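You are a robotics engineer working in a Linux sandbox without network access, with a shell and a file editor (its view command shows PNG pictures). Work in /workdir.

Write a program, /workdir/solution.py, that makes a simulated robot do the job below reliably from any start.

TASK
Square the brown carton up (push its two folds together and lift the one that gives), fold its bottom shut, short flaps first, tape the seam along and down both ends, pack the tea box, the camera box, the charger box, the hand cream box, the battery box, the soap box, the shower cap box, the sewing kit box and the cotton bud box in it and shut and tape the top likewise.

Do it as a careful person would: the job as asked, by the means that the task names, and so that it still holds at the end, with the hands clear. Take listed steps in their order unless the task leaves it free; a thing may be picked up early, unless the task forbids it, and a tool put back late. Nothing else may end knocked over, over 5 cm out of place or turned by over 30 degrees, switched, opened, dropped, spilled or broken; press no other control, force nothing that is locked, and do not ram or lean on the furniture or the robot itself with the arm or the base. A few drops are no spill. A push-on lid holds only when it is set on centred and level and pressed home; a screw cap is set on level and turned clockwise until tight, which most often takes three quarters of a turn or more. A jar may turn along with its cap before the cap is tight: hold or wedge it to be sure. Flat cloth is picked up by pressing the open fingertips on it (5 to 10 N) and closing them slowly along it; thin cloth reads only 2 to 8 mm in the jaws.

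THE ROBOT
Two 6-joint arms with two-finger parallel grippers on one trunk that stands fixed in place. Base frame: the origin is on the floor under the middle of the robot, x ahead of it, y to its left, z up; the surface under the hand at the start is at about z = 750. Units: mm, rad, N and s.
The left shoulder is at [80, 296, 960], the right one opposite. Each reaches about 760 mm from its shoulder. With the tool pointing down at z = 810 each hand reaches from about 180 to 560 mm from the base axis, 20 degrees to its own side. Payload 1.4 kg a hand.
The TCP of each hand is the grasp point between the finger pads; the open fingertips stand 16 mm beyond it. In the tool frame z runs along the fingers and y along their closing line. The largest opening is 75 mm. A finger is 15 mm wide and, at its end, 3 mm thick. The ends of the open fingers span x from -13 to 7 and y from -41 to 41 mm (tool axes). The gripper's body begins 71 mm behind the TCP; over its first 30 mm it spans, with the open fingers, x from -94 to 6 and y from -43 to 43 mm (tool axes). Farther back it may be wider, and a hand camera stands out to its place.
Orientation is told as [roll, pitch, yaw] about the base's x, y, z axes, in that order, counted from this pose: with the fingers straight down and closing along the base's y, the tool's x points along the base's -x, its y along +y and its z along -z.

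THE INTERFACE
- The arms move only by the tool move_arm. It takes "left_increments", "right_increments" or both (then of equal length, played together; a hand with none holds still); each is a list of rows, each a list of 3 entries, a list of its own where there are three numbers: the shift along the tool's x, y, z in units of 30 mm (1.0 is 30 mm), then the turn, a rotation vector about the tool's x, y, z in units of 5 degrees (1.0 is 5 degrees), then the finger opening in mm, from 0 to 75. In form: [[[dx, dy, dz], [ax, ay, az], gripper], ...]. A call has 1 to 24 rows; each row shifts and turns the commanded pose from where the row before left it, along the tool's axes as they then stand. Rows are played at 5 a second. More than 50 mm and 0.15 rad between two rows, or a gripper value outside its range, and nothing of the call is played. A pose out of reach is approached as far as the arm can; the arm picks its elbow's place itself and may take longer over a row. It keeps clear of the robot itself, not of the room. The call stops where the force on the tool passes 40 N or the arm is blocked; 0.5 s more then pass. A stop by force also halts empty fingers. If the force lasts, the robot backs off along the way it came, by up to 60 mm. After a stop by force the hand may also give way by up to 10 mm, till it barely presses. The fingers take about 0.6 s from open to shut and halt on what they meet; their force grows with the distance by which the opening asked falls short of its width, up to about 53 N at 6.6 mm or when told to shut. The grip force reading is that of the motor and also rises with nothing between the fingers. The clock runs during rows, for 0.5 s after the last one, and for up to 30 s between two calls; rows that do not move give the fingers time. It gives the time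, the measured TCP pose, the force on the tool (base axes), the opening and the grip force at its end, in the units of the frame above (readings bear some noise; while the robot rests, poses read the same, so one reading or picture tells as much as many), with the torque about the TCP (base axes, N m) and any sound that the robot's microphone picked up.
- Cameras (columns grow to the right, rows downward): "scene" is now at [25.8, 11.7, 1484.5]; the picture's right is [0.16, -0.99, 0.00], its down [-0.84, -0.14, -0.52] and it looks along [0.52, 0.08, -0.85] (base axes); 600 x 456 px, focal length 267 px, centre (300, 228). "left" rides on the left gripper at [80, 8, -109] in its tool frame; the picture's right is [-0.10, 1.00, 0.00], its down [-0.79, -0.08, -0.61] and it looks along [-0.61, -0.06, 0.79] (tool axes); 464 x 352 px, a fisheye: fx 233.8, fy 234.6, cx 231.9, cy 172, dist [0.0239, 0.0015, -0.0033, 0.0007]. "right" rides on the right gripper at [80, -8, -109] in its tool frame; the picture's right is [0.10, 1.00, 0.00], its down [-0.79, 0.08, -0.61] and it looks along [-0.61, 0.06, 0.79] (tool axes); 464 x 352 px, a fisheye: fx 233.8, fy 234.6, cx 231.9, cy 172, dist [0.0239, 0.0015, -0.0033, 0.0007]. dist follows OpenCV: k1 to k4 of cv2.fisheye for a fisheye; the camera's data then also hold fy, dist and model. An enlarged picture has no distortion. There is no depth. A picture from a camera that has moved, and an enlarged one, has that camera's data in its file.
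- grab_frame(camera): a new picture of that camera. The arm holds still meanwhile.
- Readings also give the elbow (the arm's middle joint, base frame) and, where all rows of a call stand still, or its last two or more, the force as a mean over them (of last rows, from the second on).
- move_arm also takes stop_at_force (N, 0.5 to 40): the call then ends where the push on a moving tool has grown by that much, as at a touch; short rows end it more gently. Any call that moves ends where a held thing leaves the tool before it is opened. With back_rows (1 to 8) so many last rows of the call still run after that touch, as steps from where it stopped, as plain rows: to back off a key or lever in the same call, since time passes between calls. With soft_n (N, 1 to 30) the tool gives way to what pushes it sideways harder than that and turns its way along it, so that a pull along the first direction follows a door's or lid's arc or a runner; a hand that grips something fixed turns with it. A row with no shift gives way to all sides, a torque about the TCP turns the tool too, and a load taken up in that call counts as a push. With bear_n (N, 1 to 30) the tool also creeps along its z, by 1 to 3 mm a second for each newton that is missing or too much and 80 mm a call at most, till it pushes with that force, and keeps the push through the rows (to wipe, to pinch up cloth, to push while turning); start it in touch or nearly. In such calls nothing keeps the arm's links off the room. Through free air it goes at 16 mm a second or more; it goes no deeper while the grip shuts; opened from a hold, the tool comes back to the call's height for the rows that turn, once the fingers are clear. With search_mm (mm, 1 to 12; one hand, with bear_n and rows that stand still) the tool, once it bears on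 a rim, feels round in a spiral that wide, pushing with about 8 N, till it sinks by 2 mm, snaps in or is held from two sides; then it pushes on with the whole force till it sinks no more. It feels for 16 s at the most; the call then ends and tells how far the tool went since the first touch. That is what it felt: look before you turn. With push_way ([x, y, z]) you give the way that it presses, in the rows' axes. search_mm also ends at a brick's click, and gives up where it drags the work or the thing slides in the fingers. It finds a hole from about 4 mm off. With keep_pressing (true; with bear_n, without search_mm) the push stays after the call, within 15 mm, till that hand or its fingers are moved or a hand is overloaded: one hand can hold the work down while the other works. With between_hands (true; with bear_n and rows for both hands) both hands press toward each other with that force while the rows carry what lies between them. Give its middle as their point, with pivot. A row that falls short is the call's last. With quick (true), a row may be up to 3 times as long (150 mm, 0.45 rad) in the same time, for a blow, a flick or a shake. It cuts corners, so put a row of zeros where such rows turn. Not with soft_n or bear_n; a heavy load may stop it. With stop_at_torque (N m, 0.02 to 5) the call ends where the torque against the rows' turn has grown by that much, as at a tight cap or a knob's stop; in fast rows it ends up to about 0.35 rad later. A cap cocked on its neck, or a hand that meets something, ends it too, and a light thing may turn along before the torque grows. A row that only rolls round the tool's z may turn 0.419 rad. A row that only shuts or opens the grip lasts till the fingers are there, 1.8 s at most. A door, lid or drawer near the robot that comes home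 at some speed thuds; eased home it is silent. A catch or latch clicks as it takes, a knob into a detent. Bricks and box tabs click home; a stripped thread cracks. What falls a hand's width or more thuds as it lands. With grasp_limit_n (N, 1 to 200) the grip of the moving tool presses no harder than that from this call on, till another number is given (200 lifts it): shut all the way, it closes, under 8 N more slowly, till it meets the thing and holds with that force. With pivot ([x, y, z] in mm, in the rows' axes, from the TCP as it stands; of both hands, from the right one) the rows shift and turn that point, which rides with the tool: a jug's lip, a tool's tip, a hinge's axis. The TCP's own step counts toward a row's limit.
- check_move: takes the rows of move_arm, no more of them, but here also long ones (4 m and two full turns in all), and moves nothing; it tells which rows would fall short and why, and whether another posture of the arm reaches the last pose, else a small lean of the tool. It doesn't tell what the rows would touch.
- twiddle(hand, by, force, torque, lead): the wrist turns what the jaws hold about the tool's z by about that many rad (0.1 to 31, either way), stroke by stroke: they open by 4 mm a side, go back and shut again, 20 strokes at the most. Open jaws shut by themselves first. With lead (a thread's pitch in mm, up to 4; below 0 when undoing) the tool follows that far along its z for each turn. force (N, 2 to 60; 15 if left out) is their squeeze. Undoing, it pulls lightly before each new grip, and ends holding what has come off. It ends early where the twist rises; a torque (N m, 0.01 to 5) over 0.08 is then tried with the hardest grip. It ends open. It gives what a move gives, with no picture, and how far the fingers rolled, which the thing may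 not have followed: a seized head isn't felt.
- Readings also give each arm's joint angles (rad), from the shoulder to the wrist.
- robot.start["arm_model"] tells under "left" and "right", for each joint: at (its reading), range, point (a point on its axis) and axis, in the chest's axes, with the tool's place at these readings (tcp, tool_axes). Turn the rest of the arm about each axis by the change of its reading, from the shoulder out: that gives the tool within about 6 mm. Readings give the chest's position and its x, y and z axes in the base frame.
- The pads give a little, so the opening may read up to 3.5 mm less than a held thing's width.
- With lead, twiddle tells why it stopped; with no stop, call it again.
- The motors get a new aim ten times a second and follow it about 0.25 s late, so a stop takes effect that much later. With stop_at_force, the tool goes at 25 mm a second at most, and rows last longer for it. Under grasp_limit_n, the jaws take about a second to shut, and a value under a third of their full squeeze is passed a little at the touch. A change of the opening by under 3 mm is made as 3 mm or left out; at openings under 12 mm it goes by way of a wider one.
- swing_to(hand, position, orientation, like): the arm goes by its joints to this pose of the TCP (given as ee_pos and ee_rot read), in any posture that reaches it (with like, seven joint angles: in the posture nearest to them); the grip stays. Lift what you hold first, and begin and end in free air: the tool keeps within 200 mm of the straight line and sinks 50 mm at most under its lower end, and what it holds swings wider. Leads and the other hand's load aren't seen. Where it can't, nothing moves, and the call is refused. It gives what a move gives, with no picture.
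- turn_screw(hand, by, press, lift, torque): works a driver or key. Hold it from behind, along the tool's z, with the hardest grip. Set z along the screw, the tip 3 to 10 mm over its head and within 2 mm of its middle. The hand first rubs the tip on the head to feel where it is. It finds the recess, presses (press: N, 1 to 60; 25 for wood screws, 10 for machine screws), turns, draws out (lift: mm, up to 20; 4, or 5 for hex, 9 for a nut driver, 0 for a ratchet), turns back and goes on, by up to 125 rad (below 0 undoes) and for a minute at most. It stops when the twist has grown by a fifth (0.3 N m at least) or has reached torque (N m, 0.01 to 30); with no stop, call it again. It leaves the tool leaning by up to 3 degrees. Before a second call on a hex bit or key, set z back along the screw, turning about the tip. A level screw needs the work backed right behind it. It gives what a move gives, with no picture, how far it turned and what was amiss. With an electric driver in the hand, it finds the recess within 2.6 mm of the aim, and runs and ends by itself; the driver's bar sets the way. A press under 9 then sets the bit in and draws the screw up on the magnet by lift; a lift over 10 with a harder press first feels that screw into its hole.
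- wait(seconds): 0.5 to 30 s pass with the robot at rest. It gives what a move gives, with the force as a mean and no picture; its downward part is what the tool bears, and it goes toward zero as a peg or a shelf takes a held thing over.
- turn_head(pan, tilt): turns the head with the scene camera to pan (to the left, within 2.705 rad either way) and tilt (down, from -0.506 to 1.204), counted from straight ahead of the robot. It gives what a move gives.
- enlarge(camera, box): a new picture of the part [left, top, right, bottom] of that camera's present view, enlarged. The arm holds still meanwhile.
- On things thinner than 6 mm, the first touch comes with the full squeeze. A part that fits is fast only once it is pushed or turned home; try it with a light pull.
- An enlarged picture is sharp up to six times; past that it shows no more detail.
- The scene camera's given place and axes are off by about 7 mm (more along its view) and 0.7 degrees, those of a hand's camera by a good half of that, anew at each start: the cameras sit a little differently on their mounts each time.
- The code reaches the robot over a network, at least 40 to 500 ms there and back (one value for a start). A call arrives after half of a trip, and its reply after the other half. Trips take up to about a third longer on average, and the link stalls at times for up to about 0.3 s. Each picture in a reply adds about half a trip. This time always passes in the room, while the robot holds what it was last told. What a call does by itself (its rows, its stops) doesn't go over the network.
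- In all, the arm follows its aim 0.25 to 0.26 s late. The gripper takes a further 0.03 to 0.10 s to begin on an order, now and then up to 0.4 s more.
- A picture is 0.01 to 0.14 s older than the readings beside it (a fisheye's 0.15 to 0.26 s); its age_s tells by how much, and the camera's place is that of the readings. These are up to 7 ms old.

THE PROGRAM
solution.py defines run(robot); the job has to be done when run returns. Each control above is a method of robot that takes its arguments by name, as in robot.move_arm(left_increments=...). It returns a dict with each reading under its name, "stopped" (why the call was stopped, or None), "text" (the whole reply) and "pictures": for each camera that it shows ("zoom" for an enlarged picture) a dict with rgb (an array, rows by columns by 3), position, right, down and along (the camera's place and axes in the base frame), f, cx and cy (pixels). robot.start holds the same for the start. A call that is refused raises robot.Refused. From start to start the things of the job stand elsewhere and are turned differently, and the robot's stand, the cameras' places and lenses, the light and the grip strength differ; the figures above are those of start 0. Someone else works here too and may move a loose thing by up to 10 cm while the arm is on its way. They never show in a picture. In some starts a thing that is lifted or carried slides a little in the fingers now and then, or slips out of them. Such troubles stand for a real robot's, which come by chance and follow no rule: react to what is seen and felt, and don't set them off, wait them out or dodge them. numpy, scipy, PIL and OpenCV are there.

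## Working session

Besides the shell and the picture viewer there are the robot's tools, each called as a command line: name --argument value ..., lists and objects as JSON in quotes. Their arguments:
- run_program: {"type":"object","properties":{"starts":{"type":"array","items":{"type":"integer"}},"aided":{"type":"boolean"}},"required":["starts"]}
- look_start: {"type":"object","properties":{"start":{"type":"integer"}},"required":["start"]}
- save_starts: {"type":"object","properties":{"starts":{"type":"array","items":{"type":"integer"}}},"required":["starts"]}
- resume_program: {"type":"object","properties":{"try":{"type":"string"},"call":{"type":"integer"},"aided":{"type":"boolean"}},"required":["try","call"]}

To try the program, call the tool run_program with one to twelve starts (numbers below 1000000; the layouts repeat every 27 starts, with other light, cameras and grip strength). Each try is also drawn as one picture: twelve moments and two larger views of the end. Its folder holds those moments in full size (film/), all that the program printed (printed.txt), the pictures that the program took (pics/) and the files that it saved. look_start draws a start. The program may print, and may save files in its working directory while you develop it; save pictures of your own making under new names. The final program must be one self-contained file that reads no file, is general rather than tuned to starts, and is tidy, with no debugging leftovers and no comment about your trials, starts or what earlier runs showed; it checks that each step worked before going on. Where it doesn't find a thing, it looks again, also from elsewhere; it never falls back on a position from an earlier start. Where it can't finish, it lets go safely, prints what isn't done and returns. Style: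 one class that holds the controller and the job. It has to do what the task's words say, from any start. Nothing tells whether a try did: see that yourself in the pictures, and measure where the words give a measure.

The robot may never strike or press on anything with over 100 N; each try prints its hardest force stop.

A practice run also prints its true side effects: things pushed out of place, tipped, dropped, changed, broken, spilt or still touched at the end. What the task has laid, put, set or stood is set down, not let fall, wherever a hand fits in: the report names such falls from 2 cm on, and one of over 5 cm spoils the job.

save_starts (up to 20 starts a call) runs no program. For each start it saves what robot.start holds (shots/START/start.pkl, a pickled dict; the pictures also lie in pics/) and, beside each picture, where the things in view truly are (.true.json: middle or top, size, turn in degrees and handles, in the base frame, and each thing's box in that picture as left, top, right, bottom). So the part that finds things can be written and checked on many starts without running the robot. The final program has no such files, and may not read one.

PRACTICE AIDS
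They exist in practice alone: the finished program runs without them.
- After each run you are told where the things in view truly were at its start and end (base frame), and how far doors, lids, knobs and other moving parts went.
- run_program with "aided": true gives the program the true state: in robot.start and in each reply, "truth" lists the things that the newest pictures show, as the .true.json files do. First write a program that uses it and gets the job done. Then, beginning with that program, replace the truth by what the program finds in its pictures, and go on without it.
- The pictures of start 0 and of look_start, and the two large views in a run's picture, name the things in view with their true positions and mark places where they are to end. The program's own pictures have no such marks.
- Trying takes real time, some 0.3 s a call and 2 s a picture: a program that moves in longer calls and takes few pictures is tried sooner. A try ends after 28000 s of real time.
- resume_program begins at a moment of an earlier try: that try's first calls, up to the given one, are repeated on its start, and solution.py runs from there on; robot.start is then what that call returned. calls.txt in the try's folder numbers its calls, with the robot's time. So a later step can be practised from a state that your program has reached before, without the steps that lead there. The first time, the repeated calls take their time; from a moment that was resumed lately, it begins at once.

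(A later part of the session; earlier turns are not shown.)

View /workdir/tmp/a.png

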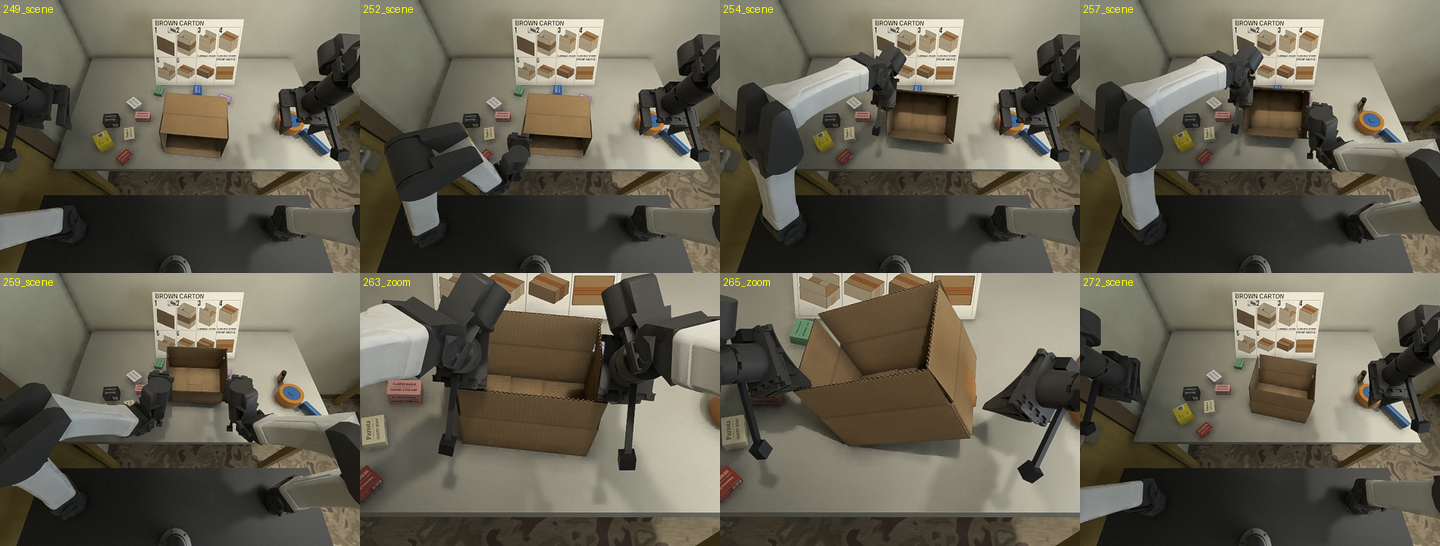

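```bash
cd /workdir && ls && wc -l src/*.py dev/*.py
```

```text
dev
dry.py
last.sh
mont.py
pics
runs
shots
show.sh
solution.py
src
start0
tmp
  147 src/a_head.py
  171 src/b_motion.py
  320 src/d_job.py
  138 dev/base.py
   19 dev/body.py
  106 dev/d.py
    4 dev/e1.py
   33 dev/geo.py
   19 dev/gun.py
   31 dev/ik.py
   47 dev/kin.py
   77 dev/sq.py
   36 dev/vis.py
 1148 total
```

```bash
cd /workdir && cat src/a_head.py src/b_motion.py
```

```text
"""Square up a flat carton, tape its bottom, pack nine boxes in it and tape its top."""
import re

import cv2
import numpy as np
from scipy.optimize import least_squares
from scipy.spatial.transform import Rotation

LEFT, RIGHT = HANDS = ('left', 'right')
SIDE = {LEFT: 1, RIGHT: -1}
X, Y, Z = np.eye(3)
ZERO = np.zeros(3)

# The arms: link lengths, joint ranges, joint stiffness (N mm per rad) and frictional lag (rad).
UPPER, FORE, CRANK = 264.0, np.hypot(245, 60), np.arctan2(60, 245)
LOW = np.array([-2.58, -1.536, 0.035, -1.536, 0.035, -2.059])
HIGH = np.array([3.02, 2.059, 3.054, 1.536, 3.107, 2.059])
STIFFNESS = np.array([80, 80, 80, 10, 10, 10]) * 1000.0
LAG = np.radians([0.25, 0.66, 0.6, 0.55, 0.45, 0.43])
TIP = np.array([0, 0, 17.0])
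ROLLER = np.array([187.0, 33, 0])
TABLE = 750.0


def vec(*parts):
    return np.array(parts, float)


def unit(v):
    return v / np.linalg.norm(v, axis=-1, keepdims=True)


def norm(v):
    return np.linalg.norm(v, axis=-1)


def sin(degrees):
    return np.sin(np.radians(degrees))


def cos(degrees):
    return np.cos(np.radians(degrees))


def heading(degrees):
    return vec(cos(degrees), sin(degrees), 0)


def bearing(v):
    return np.degrees(np.arctan2(v[1], v[0]))


def wrap(degrees, period=360):
    return (degrees + period / 2) % period - period / 2


def turn(axis, degrees):
    cross = np.cross(np.eye(3), axis)
    return np.eye(3) + np.multiply.outer(sin(degrees), cross) + np.multiply.outer(1 - cos(degrees), cross @ cross)


def rotvec(R):
    return Rotation.from_matrix(R).as_rotvec()


def tool_axes(fingers, camera):
    """Tool axes from the way the fingers point and the side that the hand camera is on."""
    z = unit(fingers)
    x = unit(camera - z * (z @ camera))
    return np.c_[x, np.cross(z, x), z]


def arm_base(hand):
    return vec(60.2, 300 * SIDE[hand], 960.1)


def forward(hand, q):
    """Joint angles to TCP and tool axes."""
    q = np.moveaxis(np.asarray(q, float), -1, 0)
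    side = SIDE[hand]
    swing, fore, pitch = -side * q[0], q[1] + q[2] - CRANK, q[1] + q[2] + q[3] - np.pi / 2
    out = 20 + UPPER * np.sin(q[1]) + FORE * np.sin(fore) + 74 * np.cos(pitch)
    up = UPPER * np.cos(q[1]) + FORE * np.cos(fore) - 74 * np.sin(pitch)
    wrist = turn(Z, np.degrees(swing)) @ turn(Y, np.degrees(pitch)) @ turn(Z, side * (np.degrees(q[4]) - 90))
    R = wrist @ np.c_[-Z, Y, X] @ turn(Z, -side * np.degrees(q[5]))
    centre = arm_base(hand) + np.stack([out * np.cos(swing), out * np.sin(swing), up], -1)
    return centre + R @ vec(44, 0, 166.3), R


def inverse(hand, p, R):
    """TCP and tool axes to joint angles, with the margin to the nearest limit (below 0: out of reach)."""
    side = SIDE[hand]
    w = p - R @ vec(44, 0, 166.3) - arm_base(hand)
    swing = np.arctan2(w[..., 1], w[..., 0])
    c, s = np.cos(swing), np.sin(swing)
    (xr, xt, xz), (zr, zt, zz) = [(a[..., 0] * c + a[..., 1] * s, a[..., 1] * c - a[..., 0] * s, a[..., 2])
                                  for a in (R[..., 0], R[..., 2])]
    yaw, pitch = np.arcsin(np.clip(zt, -1, 1)), np.arctan2(-zz, zr)
    roll = np.arctan2(xt * np.cos(yaw) - (xr * np.cos(pitch) - xz * np.sin(pitch)) * np.sin(yaw),
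                      -xr * np.sin(pitch) - xz * np.cos(pitch))
    out = np.hypot(w[..., 0], w[..., 1]) - 20 - 74 * np.cos(pitch)
    up = w[..., 2] + 74 * np.sin(pitch)
    span = np.hypot(out, up)
    bend = np.arccos(np.clip((span ** 2 - UPPER ** 2 - FORE ** 2) / (2 * UPPER * FORE), -1, 1))
    shoulder = np.arctan2(out, up) - np.arctan2(FORE * np.sin(bend), UPPER + FORE * np.cos(bend))
    wrist = (pitch - shoulder - bend - CRANK + 1.5 * np.pi) % (2 * np.pi) - np.pi
    q = np.stack([-side * swing, shoulder, bend + CRANK, wrist, np.pi / 2 + side * yaw, -side * roll], -1)
    return q, np.minimum(np.minimum(q - LOW, HIGH - q).min(-1), (UPPER + FORE - span) / 100)


def give(hand, q, force, point):
    """How far the soft joints must be sent beyond q for the tool to exert a force at a point of it."""
    p, R = forward(hand, q[:, None] + np.r_[np.zeros((1, 6)), np.eye(6)] * 1e-4)
    at = p + R @ point
    return ((at[:, 1:] - at[:, :1]) * force[..., None, :]).sum(-1) / 1e-4 / STIFFNESS


_STEPS = np.arange(-72, 73, 6.0)
LEANS = np.stack(np.meshgrid(_STEPS, _STEPS, _STEPS), -1).reshape(-1, 3)
LEANS = LEANS[norm(LEANS) < 75]
LEAN_AXES = Rotation.from_rotvec(LEANS, degrees=True).as_matrix()


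def within_reach(hand, points, R, cost=(1, 1, 1), margin=0.06):
    """R, turned as little as lets the fingertips reach all the points (cost weighs the tool's axes)."""
    points = np.reshape(points, (-1, 1, 3))
    if inverse(hand, points[:, 0] - R @ TIP, np.broadcast_to(R, (len(points), 3, 3)))[1].min() >= margin:
        return R
    options = R @ LEAN_AXES
    room = inverse(hand, points - options @ TIP, options[None])[1].min(0)
    return options[np.argmin(norm(LEANS * cost) + 2000 * np.maximum(margin - room, 0))]


def way(p=None, R=None, grip=None, force=ZERO):
    """A waypoint of the TCP; None keeps what was. force is what the tool is to exert there."""
    return p, R, grip, force


def tip_way(p, R, grip=None, force=ZERO):
    return p - R @ TIP, R, grip, force


def loose_way(hand, p, R, grip=None):
    """A waypoint in free air: the tool may lean about its fingertips to get there."""
    return tip_way(p + R @ TIP, within_reach(hand, p + R @ TIP, R), grip)


class Packer:
    """The controller and the job. A step that cannot be done raises RuntimeError."""

    def __init__(self, robot):
        self.robot = robot
        self.reading = robot.start
        self.sounds = []
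        self.offset = {hand: np.zeros(6) for hand in HANDS}
        self.trim = {hand: np.zeros(6) for hand in HANDS}
        self.drift = {hand: np.zeros(6) for hand in HANDS}
        self.contact = {hand: TIP for hand in HANDS}
        self.load = {hand: (0.0, ZERO) for hand in HANDS}
        self.sent = {hand: self.read_pose(hand) for hand in HANDS}
        self.want = {hand: way(*self.pose(hand), min(75.0, self.opening(hand))) for hand in HANDS}

    # ---------------------------------------------------------------- readings

    def call(self, control, **arguments):
        reply = getattr(self.robot, control)(**arguments)
        if 'left_ee_pos' in reply:
            self.reading = reply
        self.sounds += [line for line in reply['text'].split('\n') if line.startswith('heard')]
        return reply

    def read_pose(self, hand):
        R = Rotation.from_euler('xyz', self.reading[hand + '_ee_rot']).as_matrix() @ np.diag([-1.0, 1, -1])
        return vec(*self.reading[hand + '_ee_pos']), R

    def joints(self, hand):
        return inverse(hand, *self.read_pose(hand))[0] + self.offset[hand]

    def pose(self, hand):
        return forward(hand, self.joints(hand))

    def opening(self, hand):
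        return self.reading[hand + '_opening']

    # ---------------------------------------------------------------- motion

    def filled(self, hand, path):
        ways = [self.want[hand]]
        for step in path if isinstance(path, list) else [path]:
            ways.append(tuple(old if new is None else new for old, new in zip(ways[-1], step)))
        return ways

    def move(self, step=30, by_joints=False, fragile=False, pressing=False, **paths):
        """Takes the hands through their waypoints together."""
        ways = {hand: self.filled(hand, path) for hand, path in paths.items()}
        rows = {hand: [] for hand in ways}
        for i in range(1, max(map(len, ways.values()))):
            legs = {hand: (w[min(i - 1, len(w) - 1)], w[min(i, len(w) - 1)]) for hand, w in ways.items()}
            count = 1
            for hand, (a, b) in legs.items():
                p, R = forward(hand, self.leg(hand, a, b, 16, by_joints))
                angle = norm(rotvec(R[1:] @ R[:-1].transpose(0, 2, 1))).max()
                count = max(count, 16 * norm(np.diff(p, axis=0)).max() / step, 16 * angle / min(0.13, step / 130),
                            norm(b[3] - a[3]) / 4, 4 * (abs(b[2] - a[2]) > 2))
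            count = int(np.ceil(count - 0.01))
            for hand, (a, b) in legs.items():
                q = self.leg(hand, a, b, count, by_joints)
                rows[hand] += [(q[k], b[2], a[3] + (b[3] - a[3]) * k / count) for k in range(1, count + 1)]
        self.play(rows, fragile, pressing)

    def swing(self, step=42, **paths):
        self.move(step, by_joints=True, **paths)

    @staticmethod
    def leg(hand, a, b, count, by_joints):
        share = np.linspace(0, 1, count + 1)[:, None]
        if by_joints:
            q, margin = inverse(hand, np.array([a[0], b[0]]), np.array([a[1], b[1]]))
            q = q[0] + share * (q[1] - q[0])
        else:
            R = a[1] @ Rotation.from_rotvec(share * rotvec(a[1].T @ b[1])).as_matrix()
            q, margin = inverse(hand, a[0] + share * (b[0] - a[0]), R)
        if margin[1:].min() < min(margin[0], 0) - 0.06:
            raise RuntimeError(f'the {hand} hand cannot reach {np.round(b[0])}')
        return np.clip(q, LOW, HIGH)

    def aims(self, hand, rows):
        """The poses to command for rows of (joints, grip, force), allowing for softness and friction."""
        q = np.array([row[0] for row in rows])
        weight, centre = self.load[hand]
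        extra = give(hand, q, np.array([row[2] for row in rows]), self.contact[hand])
        extra += give(hand, q, weight * Z, centre) + self.trim[hand] - self.offset[hand]
        last = inverse(hand, *self.want[hand][:2])[0]
        for i, now in enumerate(q):
            self.drift[hand] = np.clip(self.drift[hand] + (now - last) / 0.003, -1, 1)
            extra[i] += LAG * self.drift[hand]
            last = now
        return list(zip(*forward(hand, np.clip(q + extra, LOW + 0.003, HIGH - 0.003))))

    def play(self, rows, fragile, pressing):
        """Sends rows to the arms. A lost grip ends it only if fragile, a jolt only if not pressing."""
        total = len(next(iter(rows.values())))
        done = stops = 0
        while done < total:
            part = {hand: rows[hand][done:done + 20] for hand in rows}
            aims = {hand: self.aims(hand, part[hand]) for hand in part}
            steps, source = self.increments(aims, part)
            for first in range(0, len(source), 24):
                reply = self.call('move_arm', **{hand + '_increments': steps[hand][first:first + 24] for hand in part})
                short = re.findall(r'(left|right) hand out of reach.*?row (\d+).*?short by ([\d.]+) mm', reply['text'])
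                halt = re.search(r'row (\d+)', reply['stopped'] or '')
                row = int(halt[1]) if halt else int(short[0][1]) if short else 24
                last = source[min(first + row, len(source)) - 1]
                if short or reply['stopped']:
                    break
            for hand in part:
                q, grip, force = part[hand][last]
                self.want[hand] = (*forward(hand, q), grip, force)
                self.sent[hand] = aims[hand][last]
            done += last + 1
            if reply['stopped']:
                stops += 1
                self.sent = {hand: self.read_pose(hand) for hand in HANDS}
                harmless = not fragile if 'left the tool' in reply['stopped'] else pressing and 'force' in reply['stopped']
                if stops > 3 or not harmless:
                    self.halt(reply['stopped'].split(';')[0])
                for hand in HANDS:
                    rows.setdefault(hand, [(inverse(hand, *self.want[hand][:2])[0], *self.want[hand][2:])] * total)
                done -= 1
            elif short:
                for hand, _, _ in short:
                    extra = inverse(hand, *self.sent[hand])[0] - part[hand][last][0]
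                    self.sent[hand] = forward(hand, self.joints(hand) + extra)
                if max(float(gap) for _, _, gap in short) > 25:
                    self.halt('a hand could not get there')

    def halt(self, reason):
        for hand in HANDS:
            self.want[hand] = way(*self.pose(hand), self.want[hand][2])
        raise RuntimeError(reason)

    def increments(self, aims, rows):
        """Commanded poses as rows of move_arm, split where too long, and the pose that each row leads to."""
        steps, source, last = {hand: [] for hand in aims}, [], dict(self.sent)
        for i in range(len(next(iter(aims.values())))):
            gaps = {hand: (aims[hand][i][0] - last[hand][0], rotvec(last[hand][1].T @ aims[hand][i][1]))
                    for hand in aims}
            count = int(max(max(norm(shift) / 49, norm(spin) / 0.148) for shift, spin in gaps.values())) + 1
            source += [i] * count
            for hand, (shift, spin) in gaps.items():
                for k in range(count):
                    R = last[hand][1] @ Rotation.from_rotvec(spin * k / count).as_matrix()
                    steps[hand].append([(R.T @ shift / count / 30).tolist(),
                                        (np.degrees(spin) / count / 5).tolist(), float(rows[hand][i][1])])
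                last[hand] = aims[hand][i]
        return steps, source

    def settle(self, hand, tolerance=3.0):
        """Trims the command of a hand in free air until it reads where it is wanted."""
        for _ in range(3):
            p, R = self.pose(hand)
            if norm(p + R @ self.contact[hand] - self.want[hand][0] - self.want[hand][1] @ self.contact[hand]) < tolerance:
                return
            miss = inverse(hand, *self.want[hand][:2])[0] - self.joints(hand)
            self.trim[hand] = np.clip(self.trim[hand] + 0.9 * miss, -0.08, 0.08)
            self.move(**{hand: way()})

    def shifted(self, hand, shift, grip=None):
        return way(self.want[hand][0] + shift, None, grip)


    def withdrawn(self, hand, distance):
        p, R = self.want[hand][:2]
        return loose_way(hand, p - distance * R[:, 2], R)

    def relax(self):
        """Takes the strain out of both arms: they are to stay where they are."""
        self.move(**{hand: way(*self.pose(hand)) for hand in HANDS})
```

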